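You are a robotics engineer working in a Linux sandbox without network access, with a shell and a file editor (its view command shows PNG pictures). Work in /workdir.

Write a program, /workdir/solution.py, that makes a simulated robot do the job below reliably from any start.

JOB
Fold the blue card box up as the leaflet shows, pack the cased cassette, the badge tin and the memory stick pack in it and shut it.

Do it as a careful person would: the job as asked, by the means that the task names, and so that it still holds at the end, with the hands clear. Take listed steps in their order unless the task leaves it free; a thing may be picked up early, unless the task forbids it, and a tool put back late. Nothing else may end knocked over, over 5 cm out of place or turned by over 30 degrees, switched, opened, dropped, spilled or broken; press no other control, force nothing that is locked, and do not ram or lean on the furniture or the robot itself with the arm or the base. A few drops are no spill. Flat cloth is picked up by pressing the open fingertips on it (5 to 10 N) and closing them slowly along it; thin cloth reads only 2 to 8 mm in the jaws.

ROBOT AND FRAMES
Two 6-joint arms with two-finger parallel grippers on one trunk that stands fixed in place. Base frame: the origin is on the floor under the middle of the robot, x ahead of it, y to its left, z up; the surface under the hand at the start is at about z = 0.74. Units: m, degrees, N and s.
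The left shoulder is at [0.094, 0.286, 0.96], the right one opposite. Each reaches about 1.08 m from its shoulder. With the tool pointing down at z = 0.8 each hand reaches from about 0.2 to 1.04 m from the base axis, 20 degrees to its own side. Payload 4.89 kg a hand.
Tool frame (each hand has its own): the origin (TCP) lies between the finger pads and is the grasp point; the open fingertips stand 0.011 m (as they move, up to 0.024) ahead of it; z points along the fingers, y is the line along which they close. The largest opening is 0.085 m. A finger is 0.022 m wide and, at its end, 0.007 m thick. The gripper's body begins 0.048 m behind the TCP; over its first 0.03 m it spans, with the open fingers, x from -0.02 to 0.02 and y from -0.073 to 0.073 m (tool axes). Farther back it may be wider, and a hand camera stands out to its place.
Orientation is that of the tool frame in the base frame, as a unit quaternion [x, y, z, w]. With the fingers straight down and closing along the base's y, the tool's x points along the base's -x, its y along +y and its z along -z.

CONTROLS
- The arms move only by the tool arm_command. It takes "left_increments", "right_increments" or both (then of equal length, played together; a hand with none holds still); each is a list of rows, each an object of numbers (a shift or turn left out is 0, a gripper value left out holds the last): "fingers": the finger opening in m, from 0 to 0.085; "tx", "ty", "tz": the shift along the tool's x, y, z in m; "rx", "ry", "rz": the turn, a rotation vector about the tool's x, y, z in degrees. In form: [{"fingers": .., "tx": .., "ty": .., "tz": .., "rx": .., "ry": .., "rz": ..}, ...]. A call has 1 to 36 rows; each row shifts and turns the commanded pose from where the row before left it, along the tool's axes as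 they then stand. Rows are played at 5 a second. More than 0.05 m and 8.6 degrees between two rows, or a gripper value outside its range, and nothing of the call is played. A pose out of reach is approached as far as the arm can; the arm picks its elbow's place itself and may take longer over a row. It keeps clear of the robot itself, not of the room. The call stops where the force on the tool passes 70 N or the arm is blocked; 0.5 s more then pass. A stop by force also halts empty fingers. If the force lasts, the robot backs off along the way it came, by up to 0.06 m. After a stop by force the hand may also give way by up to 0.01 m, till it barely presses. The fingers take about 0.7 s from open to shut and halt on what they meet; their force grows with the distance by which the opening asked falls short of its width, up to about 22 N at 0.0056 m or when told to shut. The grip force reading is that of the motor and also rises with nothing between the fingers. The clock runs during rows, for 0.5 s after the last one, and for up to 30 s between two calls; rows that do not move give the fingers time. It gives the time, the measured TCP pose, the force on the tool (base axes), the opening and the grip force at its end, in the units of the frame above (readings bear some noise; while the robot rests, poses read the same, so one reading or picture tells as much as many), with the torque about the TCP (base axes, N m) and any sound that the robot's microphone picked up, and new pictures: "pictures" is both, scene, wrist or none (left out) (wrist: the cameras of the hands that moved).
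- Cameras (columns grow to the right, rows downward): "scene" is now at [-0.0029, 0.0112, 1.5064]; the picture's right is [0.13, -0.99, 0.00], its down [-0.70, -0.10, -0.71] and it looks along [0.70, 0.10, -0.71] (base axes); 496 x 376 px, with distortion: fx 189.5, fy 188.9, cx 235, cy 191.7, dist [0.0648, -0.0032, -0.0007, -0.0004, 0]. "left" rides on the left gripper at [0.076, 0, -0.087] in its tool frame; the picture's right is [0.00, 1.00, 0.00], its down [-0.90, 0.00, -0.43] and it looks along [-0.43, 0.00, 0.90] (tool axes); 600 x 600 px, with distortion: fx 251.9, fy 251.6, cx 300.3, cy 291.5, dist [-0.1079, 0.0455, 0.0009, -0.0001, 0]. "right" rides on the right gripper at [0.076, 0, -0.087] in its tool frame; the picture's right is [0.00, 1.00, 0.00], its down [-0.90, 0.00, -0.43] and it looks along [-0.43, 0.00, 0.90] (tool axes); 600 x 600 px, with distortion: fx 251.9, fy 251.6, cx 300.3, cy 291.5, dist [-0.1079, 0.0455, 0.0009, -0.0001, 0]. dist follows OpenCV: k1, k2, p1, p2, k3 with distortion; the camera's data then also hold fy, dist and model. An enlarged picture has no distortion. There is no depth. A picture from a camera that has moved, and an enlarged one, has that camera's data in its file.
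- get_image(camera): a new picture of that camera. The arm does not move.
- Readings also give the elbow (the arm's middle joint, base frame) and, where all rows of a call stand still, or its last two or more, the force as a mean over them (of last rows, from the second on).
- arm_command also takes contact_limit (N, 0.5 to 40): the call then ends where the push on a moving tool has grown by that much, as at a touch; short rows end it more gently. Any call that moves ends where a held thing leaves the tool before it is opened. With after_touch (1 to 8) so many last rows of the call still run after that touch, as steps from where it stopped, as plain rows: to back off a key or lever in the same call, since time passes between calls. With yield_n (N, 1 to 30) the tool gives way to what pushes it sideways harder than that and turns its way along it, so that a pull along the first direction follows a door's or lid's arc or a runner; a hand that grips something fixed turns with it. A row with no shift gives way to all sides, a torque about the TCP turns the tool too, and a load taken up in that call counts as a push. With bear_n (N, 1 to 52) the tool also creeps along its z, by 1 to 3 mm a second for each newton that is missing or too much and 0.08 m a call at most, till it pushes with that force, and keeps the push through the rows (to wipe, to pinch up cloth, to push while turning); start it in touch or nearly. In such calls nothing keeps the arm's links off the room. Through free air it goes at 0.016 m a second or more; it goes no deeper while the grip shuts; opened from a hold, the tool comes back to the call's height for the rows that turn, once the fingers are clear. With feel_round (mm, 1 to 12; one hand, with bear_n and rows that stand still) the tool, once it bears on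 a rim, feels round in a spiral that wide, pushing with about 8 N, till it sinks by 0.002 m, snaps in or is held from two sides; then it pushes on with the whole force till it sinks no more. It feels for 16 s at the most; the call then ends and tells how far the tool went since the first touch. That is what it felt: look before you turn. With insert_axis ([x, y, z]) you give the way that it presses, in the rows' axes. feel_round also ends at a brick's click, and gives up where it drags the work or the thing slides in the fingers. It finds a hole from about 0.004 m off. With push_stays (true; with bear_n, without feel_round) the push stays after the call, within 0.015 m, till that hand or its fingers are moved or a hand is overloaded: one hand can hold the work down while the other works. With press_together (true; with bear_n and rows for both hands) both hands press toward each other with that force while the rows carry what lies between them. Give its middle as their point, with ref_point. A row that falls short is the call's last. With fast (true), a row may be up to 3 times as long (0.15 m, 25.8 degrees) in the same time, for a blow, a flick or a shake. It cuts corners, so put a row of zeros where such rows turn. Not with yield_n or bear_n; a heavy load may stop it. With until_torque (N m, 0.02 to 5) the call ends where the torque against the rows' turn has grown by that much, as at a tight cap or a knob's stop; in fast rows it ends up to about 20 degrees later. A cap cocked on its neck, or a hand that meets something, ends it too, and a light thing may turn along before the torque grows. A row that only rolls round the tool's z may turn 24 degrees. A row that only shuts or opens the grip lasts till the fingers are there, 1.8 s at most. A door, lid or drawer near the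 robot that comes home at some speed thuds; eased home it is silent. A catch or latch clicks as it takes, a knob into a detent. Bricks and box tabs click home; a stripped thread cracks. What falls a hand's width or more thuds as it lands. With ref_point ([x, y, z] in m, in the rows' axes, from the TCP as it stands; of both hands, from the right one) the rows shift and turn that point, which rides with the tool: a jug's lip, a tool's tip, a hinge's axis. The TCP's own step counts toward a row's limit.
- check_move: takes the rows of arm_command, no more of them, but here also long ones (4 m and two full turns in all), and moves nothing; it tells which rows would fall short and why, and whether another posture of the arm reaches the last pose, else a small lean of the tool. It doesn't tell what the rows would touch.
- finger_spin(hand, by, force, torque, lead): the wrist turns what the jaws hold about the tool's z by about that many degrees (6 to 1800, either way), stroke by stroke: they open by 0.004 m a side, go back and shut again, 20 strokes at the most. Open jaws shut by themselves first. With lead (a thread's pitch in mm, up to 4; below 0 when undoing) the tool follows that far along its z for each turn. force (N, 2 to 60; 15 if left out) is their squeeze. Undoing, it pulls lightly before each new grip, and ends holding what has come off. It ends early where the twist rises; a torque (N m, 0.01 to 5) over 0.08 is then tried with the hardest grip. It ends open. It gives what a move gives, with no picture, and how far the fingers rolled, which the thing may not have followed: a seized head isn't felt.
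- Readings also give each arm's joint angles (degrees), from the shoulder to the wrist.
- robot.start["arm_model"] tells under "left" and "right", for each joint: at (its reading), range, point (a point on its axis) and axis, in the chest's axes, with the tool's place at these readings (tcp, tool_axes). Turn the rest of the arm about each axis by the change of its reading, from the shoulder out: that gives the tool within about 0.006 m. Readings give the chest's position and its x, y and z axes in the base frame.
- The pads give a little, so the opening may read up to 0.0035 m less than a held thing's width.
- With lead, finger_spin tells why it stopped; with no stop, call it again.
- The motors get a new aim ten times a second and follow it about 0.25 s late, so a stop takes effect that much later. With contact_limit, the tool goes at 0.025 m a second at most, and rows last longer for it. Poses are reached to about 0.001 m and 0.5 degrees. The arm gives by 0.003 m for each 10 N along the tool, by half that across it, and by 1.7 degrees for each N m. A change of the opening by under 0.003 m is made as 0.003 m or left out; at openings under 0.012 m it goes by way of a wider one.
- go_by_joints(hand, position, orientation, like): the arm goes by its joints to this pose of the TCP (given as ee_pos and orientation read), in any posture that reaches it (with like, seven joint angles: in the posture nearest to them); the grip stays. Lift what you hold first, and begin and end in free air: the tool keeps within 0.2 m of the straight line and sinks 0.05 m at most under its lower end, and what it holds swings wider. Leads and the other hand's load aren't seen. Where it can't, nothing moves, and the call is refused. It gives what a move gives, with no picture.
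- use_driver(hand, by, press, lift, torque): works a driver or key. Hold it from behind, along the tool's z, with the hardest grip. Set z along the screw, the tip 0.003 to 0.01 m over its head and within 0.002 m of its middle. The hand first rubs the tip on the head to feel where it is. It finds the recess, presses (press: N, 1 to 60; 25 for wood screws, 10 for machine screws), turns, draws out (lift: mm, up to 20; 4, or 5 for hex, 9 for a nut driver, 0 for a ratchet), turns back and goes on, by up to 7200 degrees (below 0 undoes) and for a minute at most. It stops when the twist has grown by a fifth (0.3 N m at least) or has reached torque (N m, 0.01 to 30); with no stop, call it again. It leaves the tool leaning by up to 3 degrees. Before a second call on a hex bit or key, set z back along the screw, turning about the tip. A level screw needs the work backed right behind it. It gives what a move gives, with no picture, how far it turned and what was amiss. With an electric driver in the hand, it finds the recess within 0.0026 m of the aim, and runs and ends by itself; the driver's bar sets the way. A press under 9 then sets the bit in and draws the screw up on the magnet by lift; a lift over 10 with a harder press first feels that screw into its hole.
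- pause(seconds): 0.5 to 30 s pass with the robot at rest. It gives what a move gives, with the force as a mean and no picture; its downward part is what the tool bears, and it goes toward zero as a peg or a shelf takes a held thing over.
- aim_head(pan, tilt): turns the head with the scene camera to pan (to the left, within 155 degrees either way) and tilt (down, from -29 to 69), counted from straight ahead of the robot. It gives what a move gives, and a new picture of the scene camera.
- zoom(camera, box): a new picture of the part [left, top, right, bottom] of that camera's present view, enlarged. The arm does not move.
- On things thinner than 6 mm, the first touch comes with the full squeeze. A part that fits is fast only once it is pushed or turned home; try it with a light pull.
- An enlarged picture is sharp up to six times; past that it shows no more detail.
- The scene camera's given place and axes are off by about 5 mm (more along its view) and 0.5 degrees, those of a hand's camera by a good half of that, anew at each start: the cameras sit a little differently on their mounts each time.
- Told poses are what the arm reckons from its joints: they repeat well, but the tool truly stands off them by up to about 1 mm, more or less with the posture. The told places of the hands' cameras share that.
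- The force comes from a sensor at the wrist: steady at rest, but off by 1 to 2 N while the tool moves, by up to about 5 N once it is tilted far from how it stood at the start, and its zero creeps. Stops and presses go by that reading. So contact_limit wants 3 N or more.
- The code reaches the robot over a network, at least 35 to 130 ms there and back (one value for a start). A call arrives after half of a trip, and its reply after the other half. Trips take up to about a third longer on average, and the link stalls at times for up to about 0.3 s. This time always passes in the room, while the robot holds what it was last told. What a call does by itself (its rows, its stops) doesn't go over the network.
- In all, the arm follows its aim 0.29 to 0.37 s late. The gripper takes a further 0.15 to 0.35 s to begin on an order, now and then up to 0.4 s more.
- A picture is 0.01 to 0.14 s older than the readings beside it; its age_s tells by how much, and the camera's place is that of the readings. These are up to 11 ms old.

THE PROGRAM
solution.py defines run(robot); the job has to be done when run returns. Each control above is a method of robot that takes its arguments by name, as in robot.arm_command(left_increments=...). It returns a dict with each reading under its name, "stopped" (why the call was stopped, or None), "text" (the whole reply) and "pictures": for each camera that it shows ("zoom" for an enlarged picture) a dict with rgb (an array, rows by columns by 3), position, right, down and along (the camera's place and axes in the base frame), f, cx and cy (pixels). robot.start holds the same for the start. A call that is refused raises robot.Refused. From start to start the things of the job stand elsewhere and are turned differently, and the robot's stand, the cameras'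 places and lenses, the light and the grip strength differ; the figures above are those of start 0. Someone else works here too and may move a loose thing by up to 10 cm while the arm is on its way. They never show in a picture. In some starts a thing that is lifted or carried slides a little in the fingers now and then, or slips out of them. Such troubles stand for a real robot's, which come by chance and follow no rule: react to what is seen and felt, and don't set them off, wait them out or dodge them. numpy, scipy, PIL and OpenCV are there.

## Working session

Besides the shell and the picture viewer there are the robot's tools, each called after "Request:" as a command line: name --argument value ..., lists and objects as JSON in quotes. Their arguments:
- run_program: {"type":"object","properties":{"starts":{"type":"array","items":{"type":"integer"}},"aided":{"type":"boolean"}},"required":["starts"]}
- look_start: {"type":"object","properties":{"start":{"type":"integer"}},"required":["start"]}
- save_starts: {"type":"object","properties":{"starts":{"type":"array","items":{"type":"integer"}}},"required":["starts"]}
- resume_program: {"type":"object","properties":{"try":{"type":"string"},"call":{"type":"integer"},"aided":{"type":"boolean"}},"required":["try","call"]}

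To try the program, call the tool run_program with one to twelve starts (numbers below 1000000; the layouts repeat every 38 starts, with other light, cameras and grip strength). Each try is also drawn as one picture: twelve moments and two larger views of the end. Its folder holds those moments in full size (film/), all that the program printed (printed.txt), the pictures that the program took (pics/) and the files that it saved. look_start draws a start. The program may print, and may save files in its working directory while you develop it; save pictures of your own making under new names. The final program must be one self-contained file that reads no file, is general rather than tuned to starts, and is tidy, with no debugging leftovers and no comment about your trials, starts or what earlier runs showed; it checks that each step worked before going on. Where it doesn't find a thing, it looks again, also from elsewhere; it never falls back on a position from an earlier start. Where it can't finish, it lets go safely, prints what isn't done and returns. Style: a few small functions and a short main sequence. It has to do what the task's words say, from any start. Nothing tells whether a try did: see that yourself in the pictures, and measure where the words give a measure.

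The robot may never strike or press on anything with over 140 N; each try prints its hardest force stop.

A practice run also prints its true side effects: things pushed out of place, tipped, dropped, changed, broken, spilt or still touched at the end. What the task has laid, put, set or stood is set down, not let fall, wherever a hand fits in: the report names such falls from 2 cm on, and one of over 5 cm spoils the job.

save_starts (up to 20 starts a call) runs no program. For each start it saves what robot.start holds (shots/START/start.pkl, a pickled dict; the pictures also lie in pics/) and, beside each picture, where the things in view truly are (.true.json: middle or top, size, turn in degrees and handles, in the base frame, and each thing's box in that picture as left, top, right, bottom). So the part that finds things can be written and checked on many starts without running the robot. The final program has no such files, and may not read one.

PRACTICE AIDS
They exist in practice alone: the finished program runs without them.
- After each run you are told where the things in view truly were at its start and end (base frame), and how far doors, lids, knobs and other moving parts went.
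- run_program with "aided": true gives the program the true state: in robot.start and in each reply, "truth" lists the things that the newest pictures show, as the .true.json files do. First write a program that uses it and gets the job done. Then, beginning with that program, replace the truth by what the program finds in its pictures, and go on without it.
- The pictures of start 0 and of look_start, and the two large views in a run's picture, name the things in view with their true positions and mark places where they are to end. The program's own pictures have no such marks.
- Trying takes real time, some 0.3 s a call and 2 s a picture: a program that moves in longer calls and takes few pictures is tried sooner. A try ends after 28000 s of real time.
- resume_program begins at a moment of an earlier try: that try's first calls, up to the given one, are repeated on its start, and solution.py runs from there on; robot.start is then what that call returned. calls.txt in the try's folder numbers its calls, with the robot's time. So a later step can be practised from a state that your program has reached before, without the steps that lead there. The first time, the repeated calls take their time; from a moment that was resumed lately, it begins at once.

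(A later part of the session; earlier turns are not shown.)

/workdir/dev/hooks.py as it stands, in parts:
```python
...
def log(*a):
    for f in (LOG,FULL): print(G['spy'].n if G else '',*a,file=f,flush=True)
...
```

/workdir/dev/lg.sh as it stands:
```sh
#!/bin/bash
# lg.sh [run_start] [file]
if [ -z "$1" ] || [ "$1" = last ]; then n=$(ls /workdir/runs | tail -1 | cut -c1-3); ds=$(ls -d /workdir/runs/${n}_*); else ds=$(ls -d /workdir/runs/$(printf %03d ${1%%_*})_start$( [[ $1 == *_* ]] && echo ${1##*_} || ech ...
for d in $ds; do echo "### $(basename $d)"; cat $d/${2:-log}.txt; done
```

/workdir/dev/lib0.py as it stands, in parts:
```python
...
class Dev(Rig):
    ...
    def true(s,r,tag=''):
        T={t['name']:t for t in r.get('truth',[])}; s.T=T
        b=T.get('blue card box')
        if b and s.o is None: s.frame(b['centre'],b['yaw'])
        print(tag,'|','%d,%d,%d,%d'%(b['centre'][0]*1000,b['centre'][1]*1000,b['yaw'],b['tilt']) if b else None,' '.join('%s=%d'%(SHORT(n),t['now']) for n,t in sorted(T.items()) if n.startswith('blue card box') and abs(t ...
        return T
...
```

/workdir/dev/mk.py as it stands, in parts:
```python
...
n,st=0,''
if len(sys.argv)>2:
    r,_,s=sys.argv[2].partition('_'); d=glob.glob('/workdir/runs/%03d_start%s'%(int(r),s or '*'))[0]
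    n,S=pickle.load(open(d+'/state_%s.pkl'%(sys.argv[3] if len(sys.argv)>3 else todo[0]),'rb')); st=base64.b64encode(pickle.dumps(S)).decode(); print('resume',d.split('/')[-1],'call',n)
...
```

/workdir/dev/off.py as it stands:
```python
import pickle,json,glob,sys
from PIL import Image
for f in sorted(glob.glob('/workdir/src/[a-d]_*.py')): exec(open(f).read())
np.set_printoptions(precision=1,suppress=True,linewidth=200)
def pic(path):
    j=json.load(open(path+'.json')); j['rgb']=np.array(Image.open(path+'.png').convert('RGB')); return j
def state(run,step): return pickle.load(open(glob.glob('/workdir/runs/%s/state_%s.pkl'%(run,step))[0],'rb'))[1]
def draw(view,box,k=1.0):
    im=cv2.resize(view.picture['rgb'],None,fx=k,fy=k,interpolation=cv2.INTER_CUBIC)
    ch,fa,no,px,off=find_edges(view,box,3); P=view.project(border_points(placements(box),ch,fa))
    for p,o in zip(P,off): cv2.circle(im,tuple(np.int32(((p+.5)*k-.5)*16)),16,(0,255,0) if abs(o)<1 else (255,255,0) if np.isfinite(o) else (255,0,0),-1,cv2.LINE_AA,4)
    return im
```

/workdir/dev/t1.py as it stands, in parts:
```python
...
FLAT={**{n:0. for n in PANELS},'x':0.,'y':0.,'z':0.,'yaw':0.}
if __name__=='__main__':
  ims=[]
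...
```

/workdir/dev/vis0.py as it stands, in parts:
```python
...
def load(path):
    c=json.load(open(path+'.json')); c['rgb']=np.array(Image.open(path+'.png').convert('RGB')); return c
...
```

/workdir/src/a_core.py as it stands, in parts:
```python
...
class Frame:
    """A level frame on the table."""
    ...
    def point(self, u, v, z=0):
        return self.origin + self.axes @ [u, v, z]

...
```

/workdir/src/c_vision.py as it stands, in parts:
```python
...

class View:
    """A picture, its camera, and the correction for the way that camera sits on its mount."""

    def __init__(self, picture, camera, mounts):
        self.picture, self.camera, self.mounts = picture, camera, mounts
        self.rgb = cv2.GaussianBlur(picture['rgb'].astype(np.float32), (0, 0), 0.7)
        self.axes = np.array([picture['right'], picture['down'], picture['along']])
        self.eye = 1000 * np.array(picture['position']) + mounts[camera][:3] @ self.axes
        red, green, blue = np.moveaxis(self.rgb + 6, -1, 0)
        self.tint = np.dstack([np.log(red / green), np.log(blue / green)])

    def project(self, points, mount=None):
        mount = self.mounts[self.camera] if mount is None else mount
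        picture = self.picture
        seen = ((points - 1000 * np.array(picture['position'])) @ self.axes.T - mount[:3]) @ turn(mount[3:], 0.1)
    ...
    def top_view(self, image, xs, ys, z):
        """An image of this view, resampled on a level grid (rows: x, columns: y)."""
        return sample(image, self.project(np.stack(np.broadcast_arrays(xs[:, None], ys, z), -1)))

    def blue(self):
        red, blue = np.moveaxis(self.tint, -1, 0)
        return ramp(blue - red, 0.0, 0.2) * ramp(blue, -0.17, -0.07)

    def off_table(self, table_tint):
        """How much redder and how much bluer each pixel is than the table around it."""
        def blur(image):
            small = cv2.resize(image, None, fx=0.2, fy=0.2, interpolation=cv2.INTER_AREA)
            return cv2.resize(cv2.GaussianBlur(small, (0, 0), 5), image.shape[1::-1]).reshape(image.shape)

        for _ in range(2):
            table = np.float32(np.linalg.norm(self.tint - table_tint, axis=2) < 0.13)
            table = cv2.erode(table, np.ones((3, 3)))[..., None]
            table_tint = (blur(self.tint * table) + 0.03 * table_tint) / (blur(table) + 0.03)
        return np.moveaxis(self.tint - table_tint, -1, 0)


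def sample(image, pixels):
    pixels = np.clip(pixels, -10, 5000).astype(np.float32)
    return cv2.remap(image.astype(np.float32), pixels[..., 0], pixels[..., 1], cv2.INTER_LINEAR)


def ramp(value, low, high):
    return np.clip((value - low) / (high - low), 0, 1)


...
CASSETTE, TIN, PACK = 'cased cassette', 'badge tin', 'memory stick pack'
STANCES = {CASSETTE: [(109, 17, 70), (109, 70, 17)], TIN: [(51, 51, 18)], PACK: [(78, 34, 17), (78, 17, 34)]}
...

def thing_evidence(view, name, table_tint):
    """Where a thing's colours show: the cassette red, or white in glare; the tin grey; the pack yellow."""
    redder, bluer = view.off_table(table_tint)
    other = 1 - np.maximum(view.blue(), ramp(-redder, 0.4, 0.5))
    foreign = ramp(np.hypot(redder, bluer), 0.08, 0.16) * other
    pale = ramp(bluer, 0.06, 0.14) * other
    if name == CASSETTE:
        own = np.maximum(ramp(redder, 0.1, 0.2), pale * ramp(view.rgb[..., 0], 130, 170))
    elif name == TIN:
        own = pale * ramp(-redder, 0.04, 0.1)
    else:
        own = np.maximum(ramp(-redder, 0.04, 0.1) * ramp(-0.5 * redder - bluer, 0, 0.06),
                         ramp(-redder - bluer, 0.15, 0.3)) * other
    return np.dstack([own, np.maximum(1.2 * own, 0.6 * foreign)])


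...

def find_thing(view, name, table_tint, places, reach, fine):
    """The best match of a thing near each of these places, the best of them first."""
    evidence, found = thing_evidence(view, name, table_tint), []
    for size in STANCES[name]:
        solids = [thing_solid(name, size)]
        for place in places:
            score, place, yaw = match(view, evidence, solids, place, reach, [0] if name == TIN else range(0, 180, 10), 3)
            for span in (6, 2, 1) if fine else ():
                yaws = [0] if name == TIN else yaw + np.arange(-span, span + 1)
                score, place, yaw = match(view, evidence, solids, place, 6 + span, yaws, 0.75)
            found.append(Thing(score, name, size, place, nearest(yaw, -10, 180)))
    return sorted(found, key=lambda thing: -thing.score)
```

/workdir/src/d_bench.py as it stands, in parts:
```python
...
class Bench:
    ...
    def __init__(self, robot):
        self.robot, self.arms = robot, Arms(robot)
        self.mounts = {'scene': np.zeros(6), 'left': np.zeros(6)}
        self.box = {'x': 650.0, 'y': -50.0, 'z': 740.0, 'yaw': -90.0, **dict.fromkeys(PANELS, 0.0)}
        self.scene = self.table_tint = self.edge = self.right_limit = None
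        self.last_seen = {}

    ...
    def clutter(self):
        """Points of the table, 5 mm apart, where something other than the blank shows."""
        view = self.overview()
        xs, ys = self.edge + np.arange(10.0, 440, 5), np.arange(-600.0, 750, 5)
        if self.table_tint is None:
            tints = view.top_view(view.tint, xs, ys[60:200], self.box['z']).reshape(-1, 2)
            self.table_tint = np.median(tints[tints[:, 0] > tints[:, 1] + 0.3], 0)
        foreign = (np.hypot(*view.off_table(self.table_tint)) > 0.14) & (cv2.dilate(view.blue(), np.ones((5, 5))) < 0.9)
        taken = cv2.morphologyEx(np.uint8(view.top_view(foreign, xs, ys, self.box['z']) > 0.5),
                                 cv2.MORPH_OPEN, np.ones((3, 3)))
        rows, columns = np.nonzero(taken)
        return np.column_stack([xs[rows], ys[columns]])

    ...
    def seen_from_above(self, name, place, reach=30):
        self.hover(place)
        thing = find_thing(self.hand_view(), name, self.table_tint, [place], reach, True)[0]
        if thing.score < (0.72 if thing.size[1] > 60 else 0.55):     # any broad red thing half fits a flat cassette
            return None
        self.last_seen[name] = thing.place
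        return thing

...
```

```bash
cd /workdir; cat > dev/ds.py <<'E'
exec(open('dev/off.py').read())
import re,os
def dataset(minrun=42):
    out=[]
    for d in sorted(glob.glob('runs/*')):
        if int(d[5:8])<minrun or not os.path.exists(d+'/log.txt'): continue
        pics=sorted(glob.glob(d+'/pics/*_left.png')); pics=[p for p in pics if not p.endswith('000_left.png')]
        sts=sorted(glob.glob(d+'/state_*.pkl'),key=os.path.getmtime)
        S=[pickle.load(open(s,'rb')) for s in sts]; S=[s for s in S if s[1]['table_tint'] is not None]
        if not S: continue
        i=0
        for l in open(d+'/log.txt'):
            w=l.split()
            if len(w)>1 and w[1]=='calibrated': i+=3
            if len(w)>1 and w[1]=='above':
                m=re.search(r'array\(\[(.*?)\]\), (.*?), (.*?)\)',l)
                if i<len(pics):
                    s=max([x for x in S if x[0]<=int(w[0])] or S[:1],key=lambda x:x[0])[1]
                    out.append(dict(pic=pics[i][:-4],name={'cased':CASSETTE,'badge':TIN,'memor':PACK}[w[2]],T=m and (np.array([float(x) for x in m[1].split(',')]),float(m[2]),float(m[3])),mounts=s['mounts'],tint=s['table_tint'],line=l.strip()))
                i+=1
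    return out
E
cat > dev/t7.py <<'E'
exec(open('dev/ds.py').read())
D=dataset(); print(len(D))
ims=[]
for e in D:
    if e['pic'].endswith(('start0/pics/725_left','start7/pics/063_left','start0/pics/723_left')) or ('0.63' in e['line'] and 'cased' in e['line']):
        v=View(pic(e['pic']),'left',e['mounts']); ev=thing_evidence(v,e['name'],e['tint']); print(e['pic'],e['line'])
        ims.append(np.vstack([v.picture['rgb'][50:400,130:480],np.uint8(np.dstack([ev[...,1]/1.2,ev[...,0],v.blue()])*255)[50:400,130:480]]))
Image.fromarray(np.hstack(ims)).save('pics/m.png')
E
python3 dev/t7.py
```

```text
139
runs/043_start1/pics/650_left 591 above cased 0.63 (109, 70, 17) [704.2 604.5] -90 T (array([ 581., -144.,  751.]), -1.0, 0)
runs/043_start1/pics/673_left 613 above cased 0.63 (109, 70, 17) [704.2 604.5] -90 T (array([ 581., -144.,  751.]), -1.0, 0)
runs/045_start0/pics/723_left 665 above memor 0.79 (78, 34, 17) [593.  -28.5] -90 T (array([592., -29., 751.]), -90.0, 0)
runs/045_start0/pics/725_left 667 above cased 0.74 (109, 70, 17) [ 621.5 -118.2] 1 T (array([ 620., -117.,  751.]), 0.0, 0)
runs/045_start11/pics/667_left 608 above cased 0.63 (109, 17, 70) [490.5 380.2] 0 T (array([489., 381., 775.]), 0.0, 90)
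runs/045_start7/pics/063_left 50 above memor None T (array([870., 133., 748.]), 127.0, 0) [873.  132.  739.6]
```

View /workdir/pics/m.png

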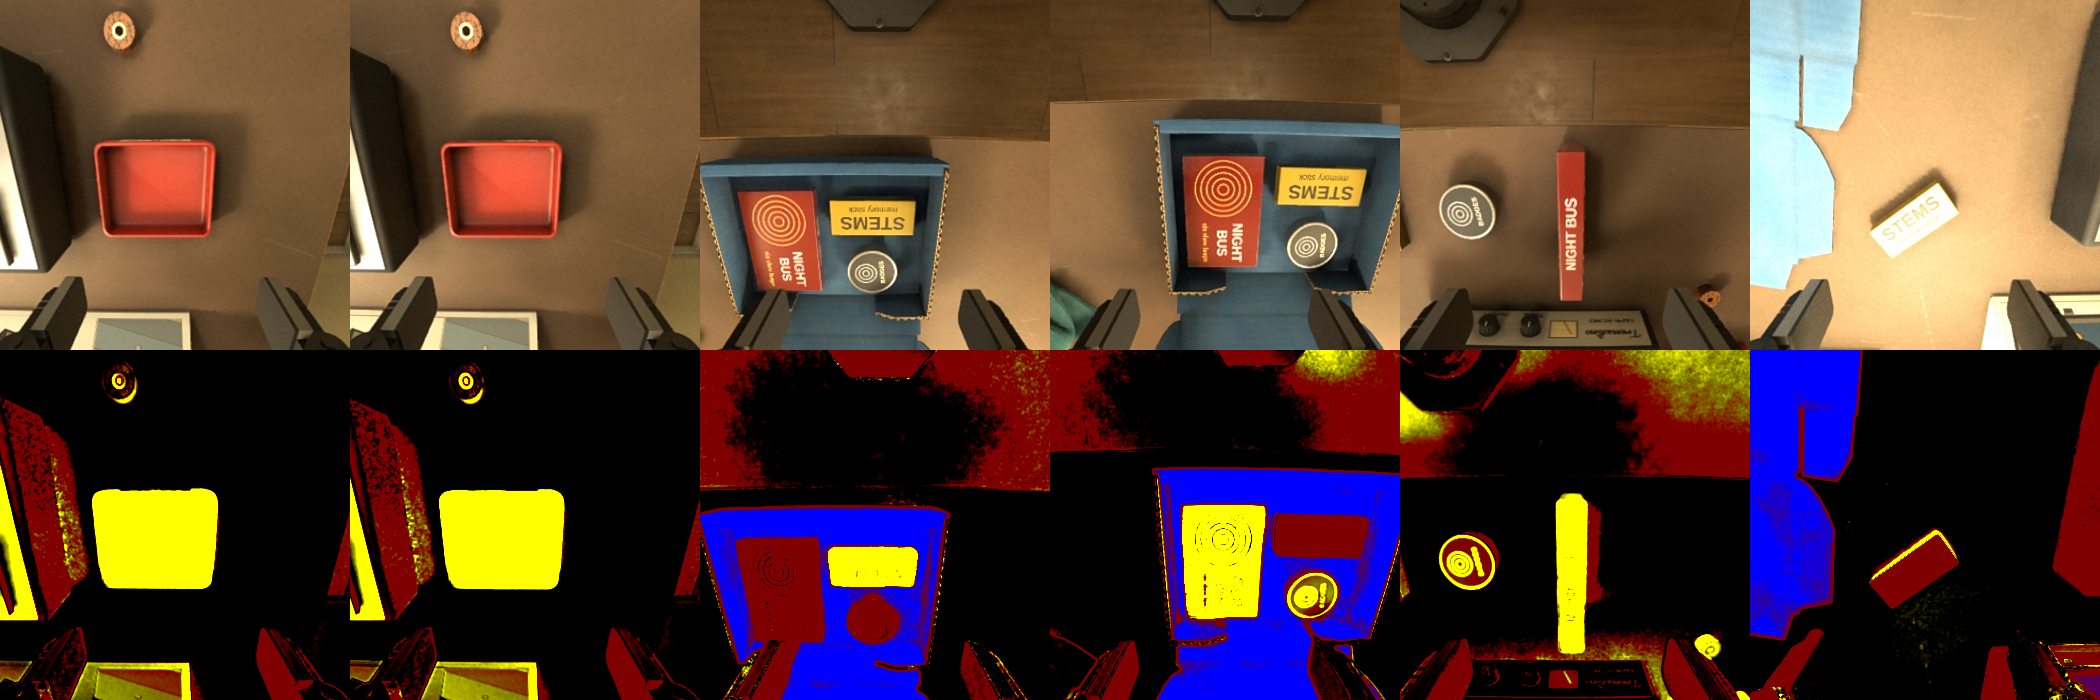

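```bash
cd /workdir; cat > dev/t8.py <<'E'
exec(open('dev/off.py').read())
M={'scene':np.zeros(6),'left':np.zeros(6),'right':np.zeros(6)}
def med(v,P):
    px=v.project(P); ok=(px>3).all(1)&(px<np.array(v.rgb.shape[1::-1])-4).all(1)&((P-v.eye)@v.axes[2]>50)
    if ok.sum()<5: return np.full(3,np.nan)
    return np.median(sample(np.dstack([v.tint,v.rgb[...,1]]),px[ok][None])[0],0)
rows=[]
for s in list(range(20))+list(range(38,58)):
    T=json.load(open('shots/%d/pics/000_scene.true.json'%s)); T={t['name']:t for t in (T if isinstance(T,list) else T['things'])}
    b=T['blue card box']; F=Frame(np.array(b['centre'])*1000,b['yaw'])
    card=np.array([F.point(u,v) for u in range(-80,81,20) for v in range(-60,200,20)])
    tab=np.array([F.point(u,v) for u in (-175,-160,160,175) for v in range(-100,100,20)])
    r=[]
    for cam in ('scene','right'):
        v=View(pic('shots/%d/pics/000_%s'%(s,cam)),cam,M); r+=[*med(v,tab),*med(v,card)]
    rows.append(r)
R=np.array(rows); np.set_printoptions(precision=2)
print('cols: table r,b,G card r,b,G (scene) | same (right)')
for q in (0,10,50,90,100): print(q,np.nanpercentile(R,q,0))
for o in (0,6):
    d=R[:,o+3:o+5]-R[:,o:o+2]; print('card-table',[np.nanpercentile(d,q,0) for q in (0,10,50,90,100)])
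    print('b-r card',np.nanpercentile(R[:,o+4]-R[:,o+3],[0,10,50,90,100]),'b-r table',np.nanpercentile(R[:,o+1]-R[:,o],[0,10,50,90,100]))
E
python3 dev/t8.py
```

```text
cols: table r,b,G card r,b,G (scene) | same (right)
0 [  0.15  -0.48  76.16  -0.37   0.01 117.66   0.22  -0.5   83.76  -0.27  -0.   132.76]
10 [  0.23  -0.44  89.74  -0.27   0.03 127.05   0.24  -0.47 103.51  -0.25   0.02 152.1 ]
50 [  0.26  -0.42 105.05  -0.24   0.05 141.44   0.26  -0.43 122.32  -0.23   0.05 173.51]
90 [  0.29  -0.38 117.48  -0.21   0.09 169.29   0.3   -0.39 138.84  -0.21   0.08 201.04]
100 [  0.31  -0.35 151.25  -0.19   0.11 196.08   0.36  -0.37 153.41  -0.13   0.09 217.95]
card-table [array([-0.53,  0.44], dtype=float32), array([-0.52,  0.45], dtype=float32), array([-0.51,  0.47], dtype=float32), array([-0.48,  0.48], dtype=float32), array([-0.46,  0.49], dtype=float32)]
b-r card [0.22 0.24 0.3  0.35 0.46] b-r table [-0.79 -0.73 -0.68 -0.62 -0.53]
card-table [array([-0.53,  0.46], dtype=float32), array([-0.52,  0.47], dtype=float32), array([-0.49,  0.49], dtype=float32), array([-0.48,  0.5 ], dtype=float32), array([-0.46,  0.51], dtype=float32)]
b-r card [0.18 0.23 0.28 0.33 0.37] b-r table [-0.8  -0.76 -0.7  -0.62 -0.61]
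```

```bash
cd /workdir; nproc; cat > dev/t9.py <<'E'
exec(open('dev/ds.py').read())
from multiprocessing import Pool
cv2.setNumThreads(1)
if len(sys.argv)>1: exec(open(sys.argv[1]).read())
def cases():
    D=[e for e in dataset() if e['T']]
    for e in D: e['cam']='left'
    M={'scene':np.zeros(6),'left':np.zeros(6),'right':np.zeros(6)}
    for s in list(range(20))+list(range(38,58)):
        T=json.load(open('shots/%d/pics/000_left.true.json'%s)); T={t['name']:t for t in (T if isinstance(T,list) else T['things'])}
        T0=json.load(open('shots/%d/pics/000_scene.true.json'%s)); T0={t['name']:t for t in (T0 if isinstance(T0,list) else T0['things'])}
        b=T0['blue card box']; F=Frame(np.array(b['centre'])*1000,b['yaw']); v=View(pic('shots/%d/pics/000_scene'%s),'scene',M)
        tint=np.median(sample(v.tint,v.project(np.array([F.point(u,w) for u in (-175,-160,160,175) for w in range(-100,100,20)]))[None])[0],0)
        for n in STANCES:
            if n in T: D.append(dict(pic='shots/%d/pics/000_left'%s,name=n,T=(np.array(T[n]['centre'])*1000,T[n]['yaw'],T[n]['tilt']),mounts=M,tint=tint,cam='left'))
    return D
def one(e):
    v=View(pic(e['pic']),'left',e['mounts']); c,yaw,tilt=e['T']
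    z=742.5 if (tilt<45 and c[2]>750.4) else 739.5
    P=np.array([c[0],c[1],z]); px=v.project(P)
    inview=(60<px[0]<540 and 50<px[1]<300)
    true=find_thing(v,e['name'],e['tint'],[P+[7,-6,0]],30,True)[0] if inview else None
    mid=v.eye+v.axes[2]*((739.5-v.eye[2])/v.axes[2][2])
    tiles=[mid+[x,y,0] for x in (-160,-40) for y in (-150,0,150)]
    f=[t for t in find_thing(v,e['name'],e['tint'],tiles,70,True) if np.linalg.norm((t.place-P)[:2])>45]
    return e['pic'],e['name'],z>741,true and (true.score,true.size,np.linalg.norm((true.place-P)[:2]),tilt),f[0] if f else None
if __name__=='__main__':
    R=Pool().map(one,cases())
    for n in STANCES:
        for inbox in (False,True):
            t=sorted([(round(r[3][0],2),round(r[3][2],1),r[3][1][1],r[0][5:-5].replace('pics/','')) for r in R if r[1]==n and r[3] and r[2]==inbox])
            print(n,'inbox' if inbox else 'table',len(t),'median %.2f'%np.median([x[0] for x in t]),'err %.1f max %.1f'%(np.median([x[1] for x in t]),max(x[1] for x in t)),[(float(a),float(b),c,d) for a,b,c,d in t[:3]])
        for size in STANCES[n]:
            f=sorted([(round(r[4].score,2),r[4].place[:2].round().tolist(),r[0][5:-5].replace('pics/','')) for r in R if r[1]==n and r[4] and r[4].size==size],reverse=True)
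            print('   false',size,f[:4])
E
time python3 dev/t9.py
```

```text
2
cased cassette table 42 median 0.87 err 1.9 max 5.6 [(0.59, 1.9, 17, '042_start10/104'), (0.61, 1.2, 17, '042_start8/104'), (0.62, 1.9, 17, '045_start11/667')]
cased cassette inbox 16 median 0.81 err 1.4 max 2.3 [(0.76, 2.3, 70, '045_start0/725'), (0.77, 1.2, 70, '045_start0/692'), (0.77, 1.8, 70, '045_start12/641')]
   false (109, 17, 70) [(0.45, [736.0, 346.0], '/55/000'), (0.45, [692.0, 48.0], '/48/000'), (0.44, [669.0, 235.0], '/44/000'), (0.43, [787.0, 208.0], '/38/000')]
   false (109, 70, 17) [(0.62, [705.0, 605.0], '043_start1/650'), (0.62, [704.0, 605.0], '043_start1/673'), (0.62, [704.0, 605.0], '043_start1/638'), (0.62, [704.0, 604.0], '043_start1/661')]
badge tin table 64 median 0.90 err 1.9 max 34.7 [(-0.12, 34.7, 51, '/54/000'), (0.83, 0.8, 51, '/8/000'), (0.83, 1.5, 51, '/15/000')]
badge tin inbox 11 median 0.68 err 1.2 max 2.1 [(0.49, 1.9, 51, '045_start0/727'), (0.58, 1.6, 51, '045_start0/707'), (0.66, 0.5, 51, '044_start1/653')]
   false (51, 51, 18) [(0.51, [826.0, 344.0], '/15/000'), (0.49, [826.0, 337.0], '/57/000'), (0.49, [771.0, 291.0], '/47/000'), (0.47, [768.0, 294.0], '/16/000')]
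memory stick pack table 52 median 0.86 err 1.5 max 42.2 [(0.01, 42.2, 17, '045_start7/063'), (0.03, 2.9, 34, '045_start7/065'), (0.04, 2.9, 34, '045_start7/098')]
memory stick pack inbox 9 median 0.79 err 1.2 max 2.5 [(0.78, 1.2, 34, '045_start12/639'), (0.78, 1.9, 34, '045_start12/646'), (0.79, 1.0, 34, '045_start0/723')]
   false (78, 34, 17) [(0.23, [696.0, 470.0], '/1/000'), (0.19, [678.0, 469.0], '/16/000'), (0.15, [736.0, 504.0], '/57/000'), (0.15, [676.0, 468.0], '/47/000')]
   false (78, 17, 34) [(0.28, [334.0, 352.0], '042_start10/113'), (0.27, [756.0, 491.0], '/19/000'), (0.24, [378.0, 353.0], '045_start12/115'), (0.22, [435.0, 460.0], '042_start8/113')]
real	2m43.354s
user	5m19.275s
sys	0m2.494s
```

```bash
cd /workdir; cat > dev/t10.py <<'E'
exec(open('dev/t9.py').read().split("if __name__")[0].replace("if len(sys.argv)>1","if len(sys.argv)>2").replace("sys.argv[1]","sys.argv[2]"))
want=[w.split(':') for w in sys.argv[1].split(',')]
ims=[]
C=cases()
for w,n,*xy in want:
    e=[e for e in C if w in e['pic'].replace('pics/','') and e['name'].startswith(n)][0]
    v=View(pic(e['pic']),'left',e['mounts']); ev=thing_evidence(v,e['name'],e['tint'])
    P=np.array([*map(float,xy),750]) if xy else e['T'][0]
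    c=np.clip(v.project(P).astype(int),80,520); sl=np.s_[c[1]-80:c[1]+80,c[0]-80:c[0]+80]
    ims.append(cv2.resize(np.vstack([v.picture['rgb'][sl],np.uint8(np.dstack([np.clip(ev[...,1]/1.2,0,1),ev[...,0],v.blue()])*255)[sl]]),None,fx=1.75,fy=1.75))
Image.fromarray(np.hstack(ims)).save('pics/m.png')
E
python3 dev/t10.py 045_start0/727:b,042_start10/104:c,/54/000:b,/15/000:b:826:344,/55/000:c:736:346
```

```text
(no output)
```

View /workdir/pics/m.png

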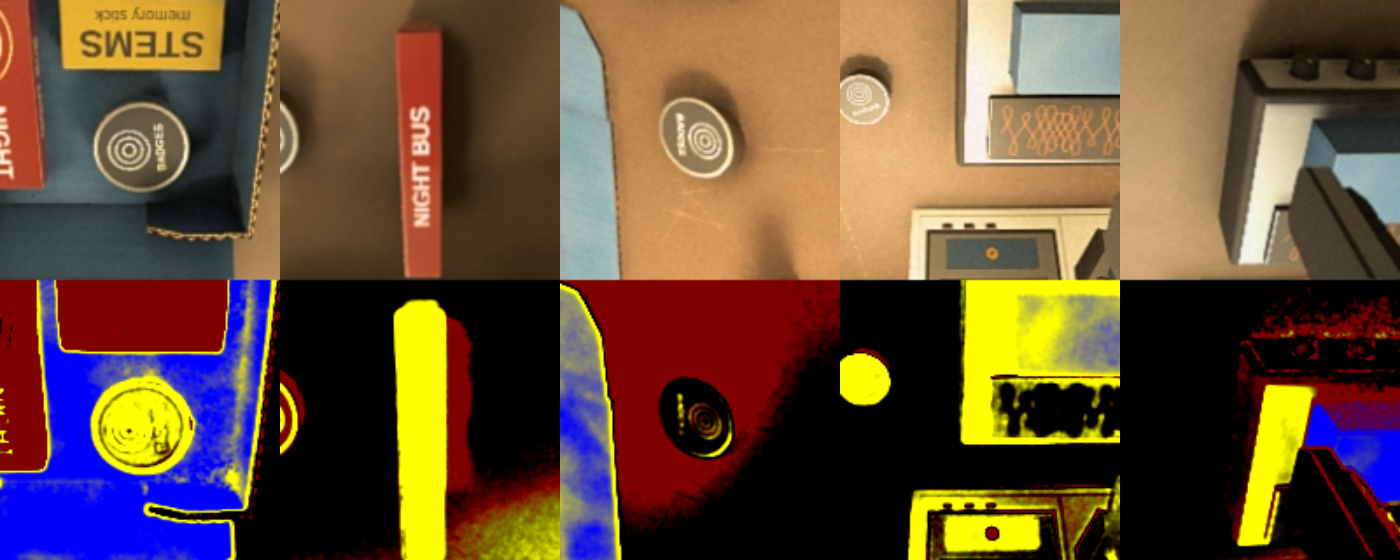

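```bash
cd /workdir; python3 - <<'E'
import re
p='src/c_vision.py'; s=open(p).read()
s=s.replace('''class View:
    """A picture, its camera, and the correction for the way that camera sits on its mount."""
''','''class View:
    """A picture, its camera, and the correction for the way that camera sits on its mount.

    Its tint tells how much redder and how much bluer each pixel is than the brown table.
    """
''')
s=s.replace('''        self.tint = np.dstack([np.log(red / green), np.log(blue / green)])
''','''        self.tint = np.dstack([np.log(red / green), np.log(blue / green)])
        samples = self.top_view(np.dstack([self.tint, red]), np.arange(520.0, 950, 6), np.arange(-600.0, 700, 6), 740)
        brown = (np.linalg.norm(samples[..., :2] - BROWN, axis=2) < 0.25) & (np.abs(samples[..., 2] - 155) < 95)
        self.tint -= np.median(samples[brown, :2], 0) if brown.sum() > 30 else BROWN
''')
s=s.replace('''class View:''','''BROWN = np.float32([0.26, -0.42])                # about the table's log red/green and log blue/green


class View:''')
s=s.replace('''        red, blue = np.moveaxis(self.tint, -1, 0)
        return ramp(blue - red, 0.0, 0.2) * ramp(blue, -0.17, -0.07)

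    def off_table(self, table_tint):
        """How much redder and how much bluer each pixel is than the table around it."""
''','''        redder, bluer = np.moveaxis(self.tint, -1, 0)
        return ramp(bluer - redder, 0.55, 0.75) * ramp(bluer, 0.25, 0.35) * ramp(self.rgb[..., 0], 245, 225)

    def off_table(self):
        """The tint against the table close by, which changes with the light on it."""
''')
s=s.replace('''        for _ in range(2):
            table = np.float32''','''        table_tint = np.zeros(2, np.float32)
        for _ in range(2):
            table = np.float32''')
s=s.replace("def thing_evidence(view, name, table_tint):","def thing_evidence(view, name):").replace("view.off_table(table_tint)","view.off_table()")
s=s.replace('''the cassette red, or white in glare; the tin grey; the pack yellow."""''','''the cassette red, the tin grey, the pack yellow, and all white in glare."""''')
s=s.replace('''        own = np.maximum(ramp(-redder, 0.04, 0.1) * ramp(-0.5 * redder - bluer, 0, 0.06),
                         ramp(-redder - bluer, 0.15, 0.3)) * other
    return np.dstack([own, np.maximum(1.2 * own, 0.6 * foreign)])''','''        own = np.max([ramp(-redder, 0.04, 0.1) * ramp(-0.5 * redder - bluer, 0, 0.06),
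                      ramp(-redder - bluer, 0.15, 0.3), foreign * ramp(view.rgb[..., 1], 225, 240)], 0) * other
    return np.dstack([own, np.maximum(1.2 * own, 0.4 * foreign)])''')
s=s.replace("def find_thing(view, name, table_tint, places","def find_thing(view, name, places").replace("thing_evidence(view, name, table_tint), []","thing_evidence(view, name), []")
open(p,'w').write(s)
p='src/d_bench.py'; s=open(p).read()
s=s.replace("self.scene = self.table_tint = self.edge","self.scene = self.edge")
s=s.replace('''        if self.table_tint is None:
            tints = view.top_view(view.tint, xs, ys[60:200], self.box['z']).reshape(-1, 2)
            self.table_tint = np.median(tints[tints[:, 0] > tints[:, 1] + 0.3], 0)
''','')
s=s.replace("view.off_table(self.table_tint)","view.off_table()").replace("name, self.table_tint, ","name, ")
open(p,'w').write(s)
for p in ('dev/t9.py','dev/t10.py'):
    s=open(p).read().replace("e['name'],e['tint']","e['name']"); open(p,'w').write(s)
s=open('dev/ds.py').read().replace("s[1]['table_tint'] is not None","s[1]['edge'] is not None").replace("tint=s['table_tint'],",""); open('dev/ds.py','w').write(s)
E
grep -n table_tint src/*.py; time python3 dev/t9.py
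```

```text
src/c_vision.py:52:        table_tint = np.zeros(2, np.float32)
src/c_vision.py:54:            table = np.float32(np.linalg.norm(self.tint - table_tint, axis=2) < 0.13)
src/c_vision.py:56:            table_tint = (blur(self.tint * table) + 0.03 * table_tint) / (blur(table) + 0.03)
src/c_vision.py:57:        return np.moveaxis(self.tint - table_tint, -1, 0)
cased cassette table 42 median 0.87 err 1.9 max 5.6 [(0.64, 1.9, 17, '042_start8/104'), (0.71, 1.9, 17, '045_start11/667'), (0.74, 1.0, 17, '045_start4/088')]
cased cassette inbox 16 median 0.88 err 1.6 max 2.3 [(0.84, 1.8, 70, '045_start4/485'), (0.85, 1.8, 70, '045_start12/641'), (0.85, 1.9, 70, '045_start11/714')]
   false (109, 17, 70) [(0.53, [673.0, 232.0], '/49/000'), (0.48, [739.0, 343.0], '/17/000'), (0.48, [692.0, 294.0], '/39/000'), (0.47, [736.0, 346.0], '/55/000')]
   false (109, 70, 17) [(0.63, [705.0, 605.0], '043_start1/650'), (0.63, [704.0, 605.0], '043_start1/638'), (0.63, [704.0, 604.0], '043_start1/673'), (0.63, [704.0, 604.0], '043_start1/661')]
badge tin table 64 median 0.91 err 1.9 max 7.2 [(0.84, 0.8, 51, '/8/000'), (0.85, 1.5, 51, '/15/000'), (0.85, 3.4, 51, '/44/000')]
badge tin inbox 11 median 0.84 err 0.8 max 2.1 [(0.76, 0.8, 51, '045_start12/643'), (0.79, 0.8, 51, '045_start0/727'), (0.8, 0.8, 51, '045_start0/707')]
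   false (51, 51, 18) [(0.51, [768.0, 283.0], '/54/000'), (0.49, [826.0, 344.0], '/15/000'), (0.49, [771.0, 291.0], '/47/000'), (0.47, [826.0, 336.0], '/57/000')]
memory stick pack table 52 median 0.88 err 1.2 max 6.3 [(0.74, 5.3, 34, '/11/000'), (0.76, 2.0, 34, '045_start7/070'), (0.76, 3.0, 34, '/12/000')]
memory stick pack inbox 9 median 0.85 err 1.2 max 1.9 [(0.84, 1.2, 34, '045_start12/639'), (0.84, 1.9, 34, '045_start12/646'), (0.85, 1.0, 34, '045_start11/718')]
   false (78, 34, 17) [(0.56, [672.0, 284.0], '/54/000'), (0.56, [667.0, 226.0], '/49/000'), (0.56, [657.0, 322.0], '/6/000'), (0.55, [737.0, 244.0], '/50/000')]
   false (78, 17, 34) [(0.49, [741.0, 284.0], '/47/000'), (0.47, [748.0, 287.0], '/1/000'), (0.46, [748.0, 288.0], '/42/000'), (0.45, [795.0, 336.0], '/15/000')]
real	2m48.600s
user	5m28.670s
sys	0m2.544s
```

```bash
cd /workdir; python3 dev/t10.py 042_start8/104:c,045_start11/667:c,045_start4/088:c,/49/000:c:673:232,/54/000:m:672:284
```

```text
(no output)
```

View /workdir/pics/m.png

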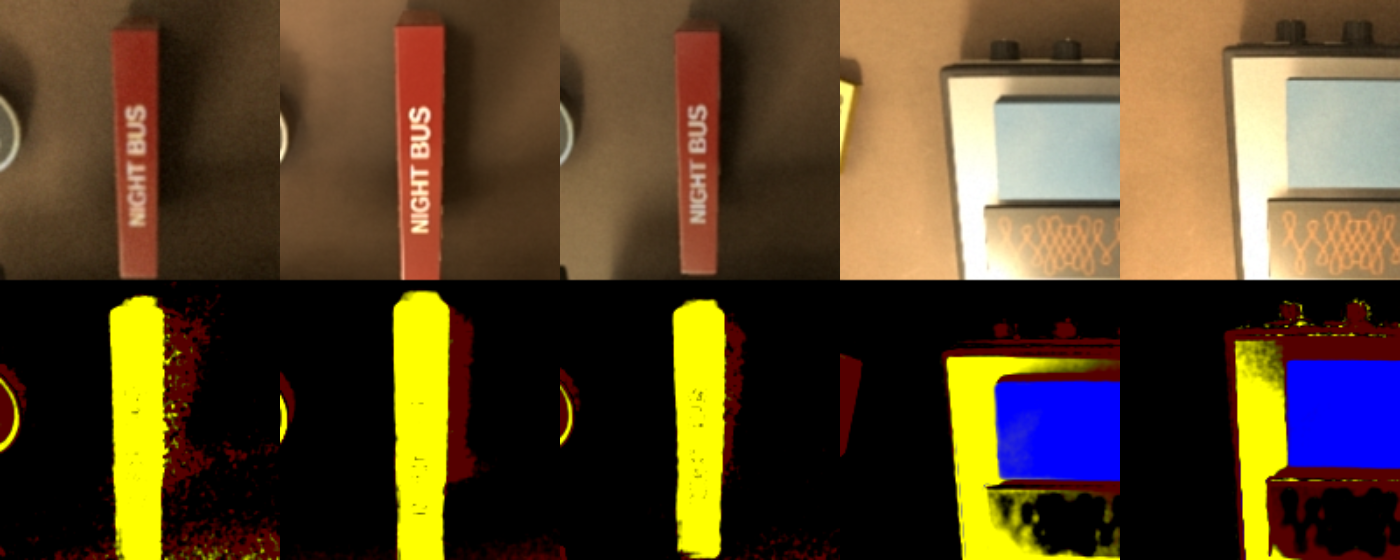

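```bash
cd /workdir; ONLY=c python3 dev/t9.py 2>/dev/null | head -4
```

```text
cased cassette table 42 median 0.78 err 1.9 max 5.6 [(0.68, 1.2, 17, '042_start8/104'), (0.72, 3.1, 17, '/16/000'), (0.73, 1.2, 17, '/13/000')]
cased cassette inbox 16 median 0.82 err 1.8 max 2.3 [(0.77, 1.8, 70, '045_start12/641'), (0.78, 1.2, 70, '045_start4/485'), (0.79, 1.9, 70, '045_start11/714')]
   false (109, 17, 70) [(0.53, [673.0, 232.0], '/49/000'), (0.48, [739.0, 343.0], '/17/000'), (0.48, [692.0, 294.0], '/39/000'), (0.47, [736.0, 346.0], '/55/000')]
   false (109, 70, 17) [(0.63, [705.0, 605.0], '043_start1/650'), (0.63, [704.0, 605.0], '043_start1/673'), (0.62, [705.0, 604.0], '043_start1/661'), (0.62, [704.0, 605.0], '043_start1/638')]
```

```bash
cd /workdir; for s in 0 4 11 12; do grep -E "roll_in" runs/045_start$s/full.txt | head -12 | cut -c1-110 | tail -7; dev/lg.sh 45_$s | grep -A2 "heard" | cut -c1-120; done; grep -E "roll_in" runs/043_start1/full.txt | tail -7; dev/lg.sh 43_1 | grep -A2 heard
```

```text
448 roll_in:1127 L[-15,-73,13]F[-1,1,4]w9 R[65,-73,76]F[-1,0,2]w0 
455 roll_in:1132 L[-15,-72,109]F[-0,-0,-1]w36 R[65,-73,63]F[-1,0,2]w0 
460 roll_in:1119 L[-16,56,94]F[1,0,-0]w0 R[15,-90,107]F[0,-0,2]w81 
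467 roll_in:1121 L[-16,57,5]F[-3,-8,34]w0 R[15,-85,42]F[-0,-0,2]w81 
468 roll_in:1122 L[-16,57,5]F[-3,-8,35]w0 R[15,-46,51]F[-0,-0,1]w70 
470 roll_in:1123 L[-15,58,4]F[-2,-5,34]w0 R[16,-72,14]F[-1,4,3]w9 
471 roll_in:1126 L[-16,56,32]F[0,0,-1]w0 R[16,-72,14]F[-1,-1,7]w9 
452    heard: click, click
459 look 0.71 627.9,-76.0,-89.7 T(627,-74,-90,0) fw=97 wt=90/78 iw=90/101 rbe=90/85
484 look 0.71 629.7,-77.6,-90.0 T(629,-76,-90,0) fw=97 wt=90/81 iw=90/98 rbe=90/85
275 roll_in:1119 L[-15,-88,105]F[-1,-0,-1]w80 R[15,55,91]F[-0,1,3]w0 
280 roll_in:1121 L[-15,-83,40]F[-1,-1,-1]w80 R[15,55,4]F[1,-8,37]w0 
281 roll_in:1122 L[-15,-46,49]F[-1,-3,-3]w70 R[15,56,4]F[0,-6,37]w0 
283 roll_in:1123 L[-15,-69,15]F[-3,12,6]w13 R[15,57,4]F[0,-2,38]w0 
284 roll_in:1126 L[-14,-73,14]F[-2,1,5]w9 R[15,55,31]F[-0,1,2]w0 
285 roll_in:1127 L[-14,-73,14]F[-3,1,5]w9 R[66,-73,75]F[0,1,3]w0 
291 roll_in:1132 L[-15,-73,110]F[-1,-0,-0]w35 R[65,-73,63]F[1,1,3]w0 
289    heard: click, click
295 look 0.74 524.6,-115.1,-90.3 T(525,-114,-90,0) fw=91 wt=90/82
295 == fold_back t=619
494 roll_in:1119 L[-14,-88,106]F[-0,-2,1]w80 R[14,55,91]F[-1,-0,0]w0 
499 roll_in:1121 L[-15,-84,41]F[-0,-2,1]w80 R[14,55,4]F[1,-9,34]w0 
500 roll_in:1122 L[-15,-46,51]F[-0,-5,-1]w70 R[14,56,4]F[0,-8,34]w0 
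503 roll_in:1123 L[-15,-69,15]F[-0,13,6]w13 R[14,58,4]F[-3,-3,37]w0 
504 roll_in:1126 L[-15,-73,13]F[-1,2,8]w9 R[15,55,30]F[-0,0,-0]w0 
505 roll_in:1127 L[-14,-74,13]F[-0,1,5]w9 R[65,-73,76]F[1,1,-1]w0 
511 roll_in:1132 L[-15,-73,109]F[-1,0,-0]w35 R[65,-74,63]F[1,2,-2]w0 
509    heard: click, click
515 look 0.75 523.5,-116.3,-90.2 T(523,-116,-90,0) fw=89
515 == fold_back t=965
425 roll_in:1119 L[-15,-88,107]F[-0,0,1]w80 R[15,55,91]F[-1,0,-0]w0 
430 roll_in:1121 L[-15,-84,42]F[0,-0,1]w80 R[16,56,3]F[-0,-9,36]w0 
431 roll_in:1122 L[-15,-46,51]F[1,-3,-1]w71 R[16,56,3]F[-0,-8,36]w0 
433 roll_in:1123 L[-15,-69,16]F[-1,9,7]w15 R[16,58,4]F[-1,-4,34]w0 
434 roll_in:1126 L[-15,-72,15]F[-1,2,6]w12 R[16,55,31]F[-0,-1,-0]w0 
435 roll_in:1127 L[-15,-73,13]F[-0,-1,5]w9 R[65,-72,76]F[-0,0,-0]w0 
442 roll_in:1132 L[-15,-72,110]F[-0,1,0]w35 R[65,-72,63]F[-1,-0,-1]w0 
440    heard: click, click
446 look 0.75 576.8,-115.5,-89.9 T(577,-115,-90,0) fw=91
446 == fold_back t=884
428 roll_in:1118 L[-15,-89,106]F[-1,-1,-0]w80 R[15,55,91]F[0,-0,1]w0 
433 roll_in:1120 L[-16,-83,41]F[-0,-0,0]w80 R[15,56,4]F[1,-9,35]w0 
434 roll_in:1121 L[-15,-46,50]F[-0,-4,-3]w71 R[15,56,4]F[1,-8,34]w0 
436 roll_in:1122 L[-15,-69,15]F[-1,11,7]w14 R[15,57,4]F[0,-5,38]w0 
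437 roll_in:1125 L[-15,-73,14]F[-0,1,7]w10 R[15,55,31]F[0,-0,0]w0 
438 roll_in:1126 L[-15,-73,13]F[-1,1,7]w9 R[65,-73,75]F[1,1,1]w0 
445 roll_in:1131 L[-15,-72,109]F[-1,1,-0]w36 R[65,-73,63]F[1,1,1]w0 
441    heard: click, click
449 look 0.84 527.1,-115.2,-89.7 T(527,-115,-90,0) fw=90 rbe=90/86
449 == fold_back t=899
```

```bash
cd /workdir; sed -i 's/ramp(redder, 0.15, 0.35), pale/ramp(redder, 0.12, 0.28), pale/' src/c_vision.py; for s in 11 12; do grep -c "wt=" runs/045_start$s/log.txt; done; awk '$1>=285 && $1<=292' runs/045_start4/full.txt; awk '$1>=448 && $1<=456' runs/045_start0/full.txt;  awk '$1>=505 && $1<=512' runs/045_start11/full.txt; awk '$1>=435 && $1<=443' runs/045_start12/full.txt; awk '$1>=438 && $1<=446' runs/043_start1/full.txt; python3 - <<'E'
import pickle,glob
for d in ('045_start0','045_start4','045_start11','045_start12','044_start1'):
    out=[]
    for f in sorted(glob.glob('runs/%s/m*.pkl'%d)):
        T=pickle.load(open(f,'rb'))[5]; t=T.get('blue card box wall top'); i=T.get('blue card box inner wall')
        if t and t['now']>20: out.append('%s:%.0f/%s'%(f[-7:-4],t['now'],i and round(i['now'])))
    print(d,out)
E
```

```text
5
5
285 roll_in:1127 L[-14,-73,14]F[-3,1,5]w9 R[66,-73,75]F[0,1,3]w0 
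286 press:141 L[-14,-73,14]F[-2,-0,6]w9 R[66,-74,62]F[1,1,3]w0 
287 push:136 L[-14,-73,13]F[-1,3,3]w9 R[66,-72,54]F[2,-6,46]w0 
289    heard: click, click
289 grip:126 L[-15,-73,15]F[-1,0,-1]w35 R[66,-71,52]F[2,-1,39]w0 
290 lift:149 L[-15,-73,110]F[-1,-0,-0]w35 R[66,-71,52]F[2,-1,39]w0 
291 roll_in:1132 L[-15,-73,110]F[-1,-0,-0]w35 R[65,-73,63]F[1,1,3]w0 
292 lift:149 L[-15,-73,120]F[-1,0,-0]w35 R[65,-73,63]F[1,1,3]w0 
448 roll_in:1127 L[-15,-73,13]F[-1,1,4]w9 R[65,-73,76]F[-1,0,2]w0 
449 press:141 L[-15,-73,13]F[-0,0,4]w9 R[65,-73,62]F[-1,1,2]w0 
450 push:136 L[-15,-73,12]F[1,4,0]w9 R[65,-71,55]F[2,-6,41]w0 
451 push:136 L[-15,-73,11]F[1,4,-0]w10 R[65,-71,54]F[1,-5,46]w0 
452    heard: click, click
453 grip:126 L[-15,-73,13]F[-0,-0,-0]w36 R[65,-71,53]F[1,-3,42]w0 
454 lift:149 L[-15,-73,109]F[-0,-0,-1]w36 R[65,-71,53]F[1,-3,42]w0 
455 roll_in:1132 L[-15,-72,109]F[-0,-0,-1]w36 R[65,-73,63]F[-1,0,2]w0 
456 lift:149 L[-15,-72,119]F[-0,-1,-1]w36 R[65,-73,63]F[-1,1,2]w0 
505 roll_in:1127 L[-14,-74,13]F[-0,1,5]w9 R[65,-73,76]F[1,1,-1]w0 
506 press:141 L[-14,-74,13]F[-1,0,7]w9 R[65,-73,63]F[1,2,-1]w0 
507 push:136 L[-15,-74,13]F[1,3,3]w9 R[65,-73,55]F[0,-8,43]w0 
509    heard: click, click
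509 grip:126 L[-15,-74,15]F[-1,0,0]w35 R[65,-71,53]F[0,-2,35]w0 
510 lift:149 L[-16,-73,109]F[-1,0,0]w35 R[65,-71,53]F[1,-2,35]w0 
511 roll_in:1132 L[-15,-73,109]F[-1,0,-0]w35 R[65,-74,63]F[1,2,-2]w0 
512 lift:149 L[-15,-73,118]F[-1,0,-0]w35 R[65,-74,63]F[1,1,-2]w0 
435 roll_in:1127 L[-15,-73,13]F[-0,-1,5]w9 R[65,-72,76]F[-0,0,-0]w0 
436 press:141 L[-15,-72,13]F[0,-1,4]w9 R[65,-73,64]F[-0,-1,0]w0 
437 push:136 L[-15,-72,13]F[2,2,2]w9 R[65,-72,54]F[-2,-8,40]w0 
438 push:136 L[-15,-72,13]F[2,3,1]w9 R[65,-71,54]F[-3,-7,43]w0 
440    heard: click, click
440 grip:126 L[-15,-73,13]F[0,1,0]w35 R[65,-70,52]F[-3,-2,37]w0 
441 lift:149 L[-15,-73,110]F[0,1,1]w35 R[65,-70,52]F[-3,-2,36]w0 
442 roll_in:1132 L[-15,-72,110]F[-0,1,0]w35 R[65,-72,63]F[-1,-0,-1]w0 
443 lift:149 L[-15,-72,120]F[0,0,0]w35 R[65,-72,63]F[-1,0,-1]w0 
438 roll_in:1126 L[-15,-73,13]F[-1,1,7]w9 R[65,-73,75]F[1,1,1]w0 
439 press:141 L[-15,-73,13]F[0,0,6]w9 R[65,-74,62]F[0,1,2]w0 
440 push:136 L[-15,-73,11]F[2,4,1]w9 R[65,-72,54]F[2,-5,41]w0 
441    heard: click, click
441 push:136 L[-15,-73,11]F[1,3,1]w9 R[65,-72,54]F[2,-6,44]w0 
443 grip:126 L[-15,-74,14]F[-1,0,0]w36 R[65,-71,53]F[2,-3,43]w0 
444 lift:149 L[-15,-73,109]F[0,0,-0]w36 R[65,-71,52]F[2,-2,43]w0 
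445 roll_in:1131 L[-15,-72,109]F[-1,1,-0]w36 R[65,-73,63]F[1,1,1]w0 
446 lift:149 L[-15,-73,120]F[-0,0,-0]w36 R[65,-73,63]F[1,1,1]w0 
045_start0 ['459:78/101', '484:81/98', '507:84/95', '530:82/97', '547:82/97', '568:82/98', '589:81/98', '609:81/98', '611:81/98', '619:81/98', '679:81/98', '711:80/None']
045_start4 ['295:82/None', '312:81/98', '334:81/98', '356:81/98', '375:81/98', '377:81/98']
045_start11 ['532:81/None', '554:81/98', '575:81/98', '596:81/98', '598:81/98']
045_start12 ['462:83/96', '483:83/96', '505:83/96', '525:83/96', '527:83/96']
044_start1 []
```

```bash
cd /workdir; for d in runs/0[0-3]* runs/043*; do f=$d/log.txt; [ -f $f ] || f=$d/printed.txt; n=$(grep -c -i "click" $f); if [ "$n" != 0 ]; then echo "## $d"; grep -i -B3 -A3 "click" $f | cut -c1-220 | head -9; fi; done 2>/dev/null | head -70
```

```text
## runs/025_start17
40 L[-15,-74,14]F[1,1,4]w9 R[65,-73,56]F[-1,-8,31]w0  | 576,-114,-90,0 fw=90 iw=119 lbe=89 lfe=90 ls=89 rbe=85 rfe=90 rs=89 wt=60 
36 L[-15,-74,14]F[2,2,3]w9 R[66,-72,55]F[-1,-8,40]w0  | 576,-114,-90,0 fw=90 iw=118 lbe=89 lfe=90 ls=89 rbe=85 rfe=90 rs=89 wt=60 
32 L[-15,-74,14]F[2,3,2]w9 R[66,-72,55]F[-2,-9,52]w0  | 576,-114,-90,0 fw=90 iw=117 lbe=89 lfe=90 ls=89 rbe=85 rfe=90 rs=89 wt=61 
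open L[-14,-74,13]F[0,0,0]w35 R[66,-70,52]F[-1,-4,43]w0 heard: click, click heard: click, click  | 576,-114,-90,0 fw=90 iw=87 lbe=89 lfe=90 ls=89 rbe=85 rfe=90 rs=89 wt=93 
clear L[-200,-72,148]F[0,-0,0]w35 R[65,-72,104]F[2,-2,-1]w0  | 575,-114,-90,0 fw=89 iw=87 lbe=89 lfe=89 ls=89 rbe=85 rfe=89 rs=89 wt=91 
## runs/043_start1
413 look 0.86 525.1,-116.3,-90.0 T(525,-116,-90,0) rbe=94/86
427 look 0.88 526.6,-116.4,-90.2 T(527,-116,-90,0) fw=50 rbe=94/86
435   STOP stopped in row 22 (left hand): the held thing left the tool; the commanded pose is now the
441    heard: click, click
449 look 0.84 527.1,-115.2,-89.7 T(527,-115,-90,0) fw=90 rbe=90/86
449 == fold_back t=899
467 look 0.89 509.2,-116.9,-89.7 T(528,-117,-90,41) base=41
```

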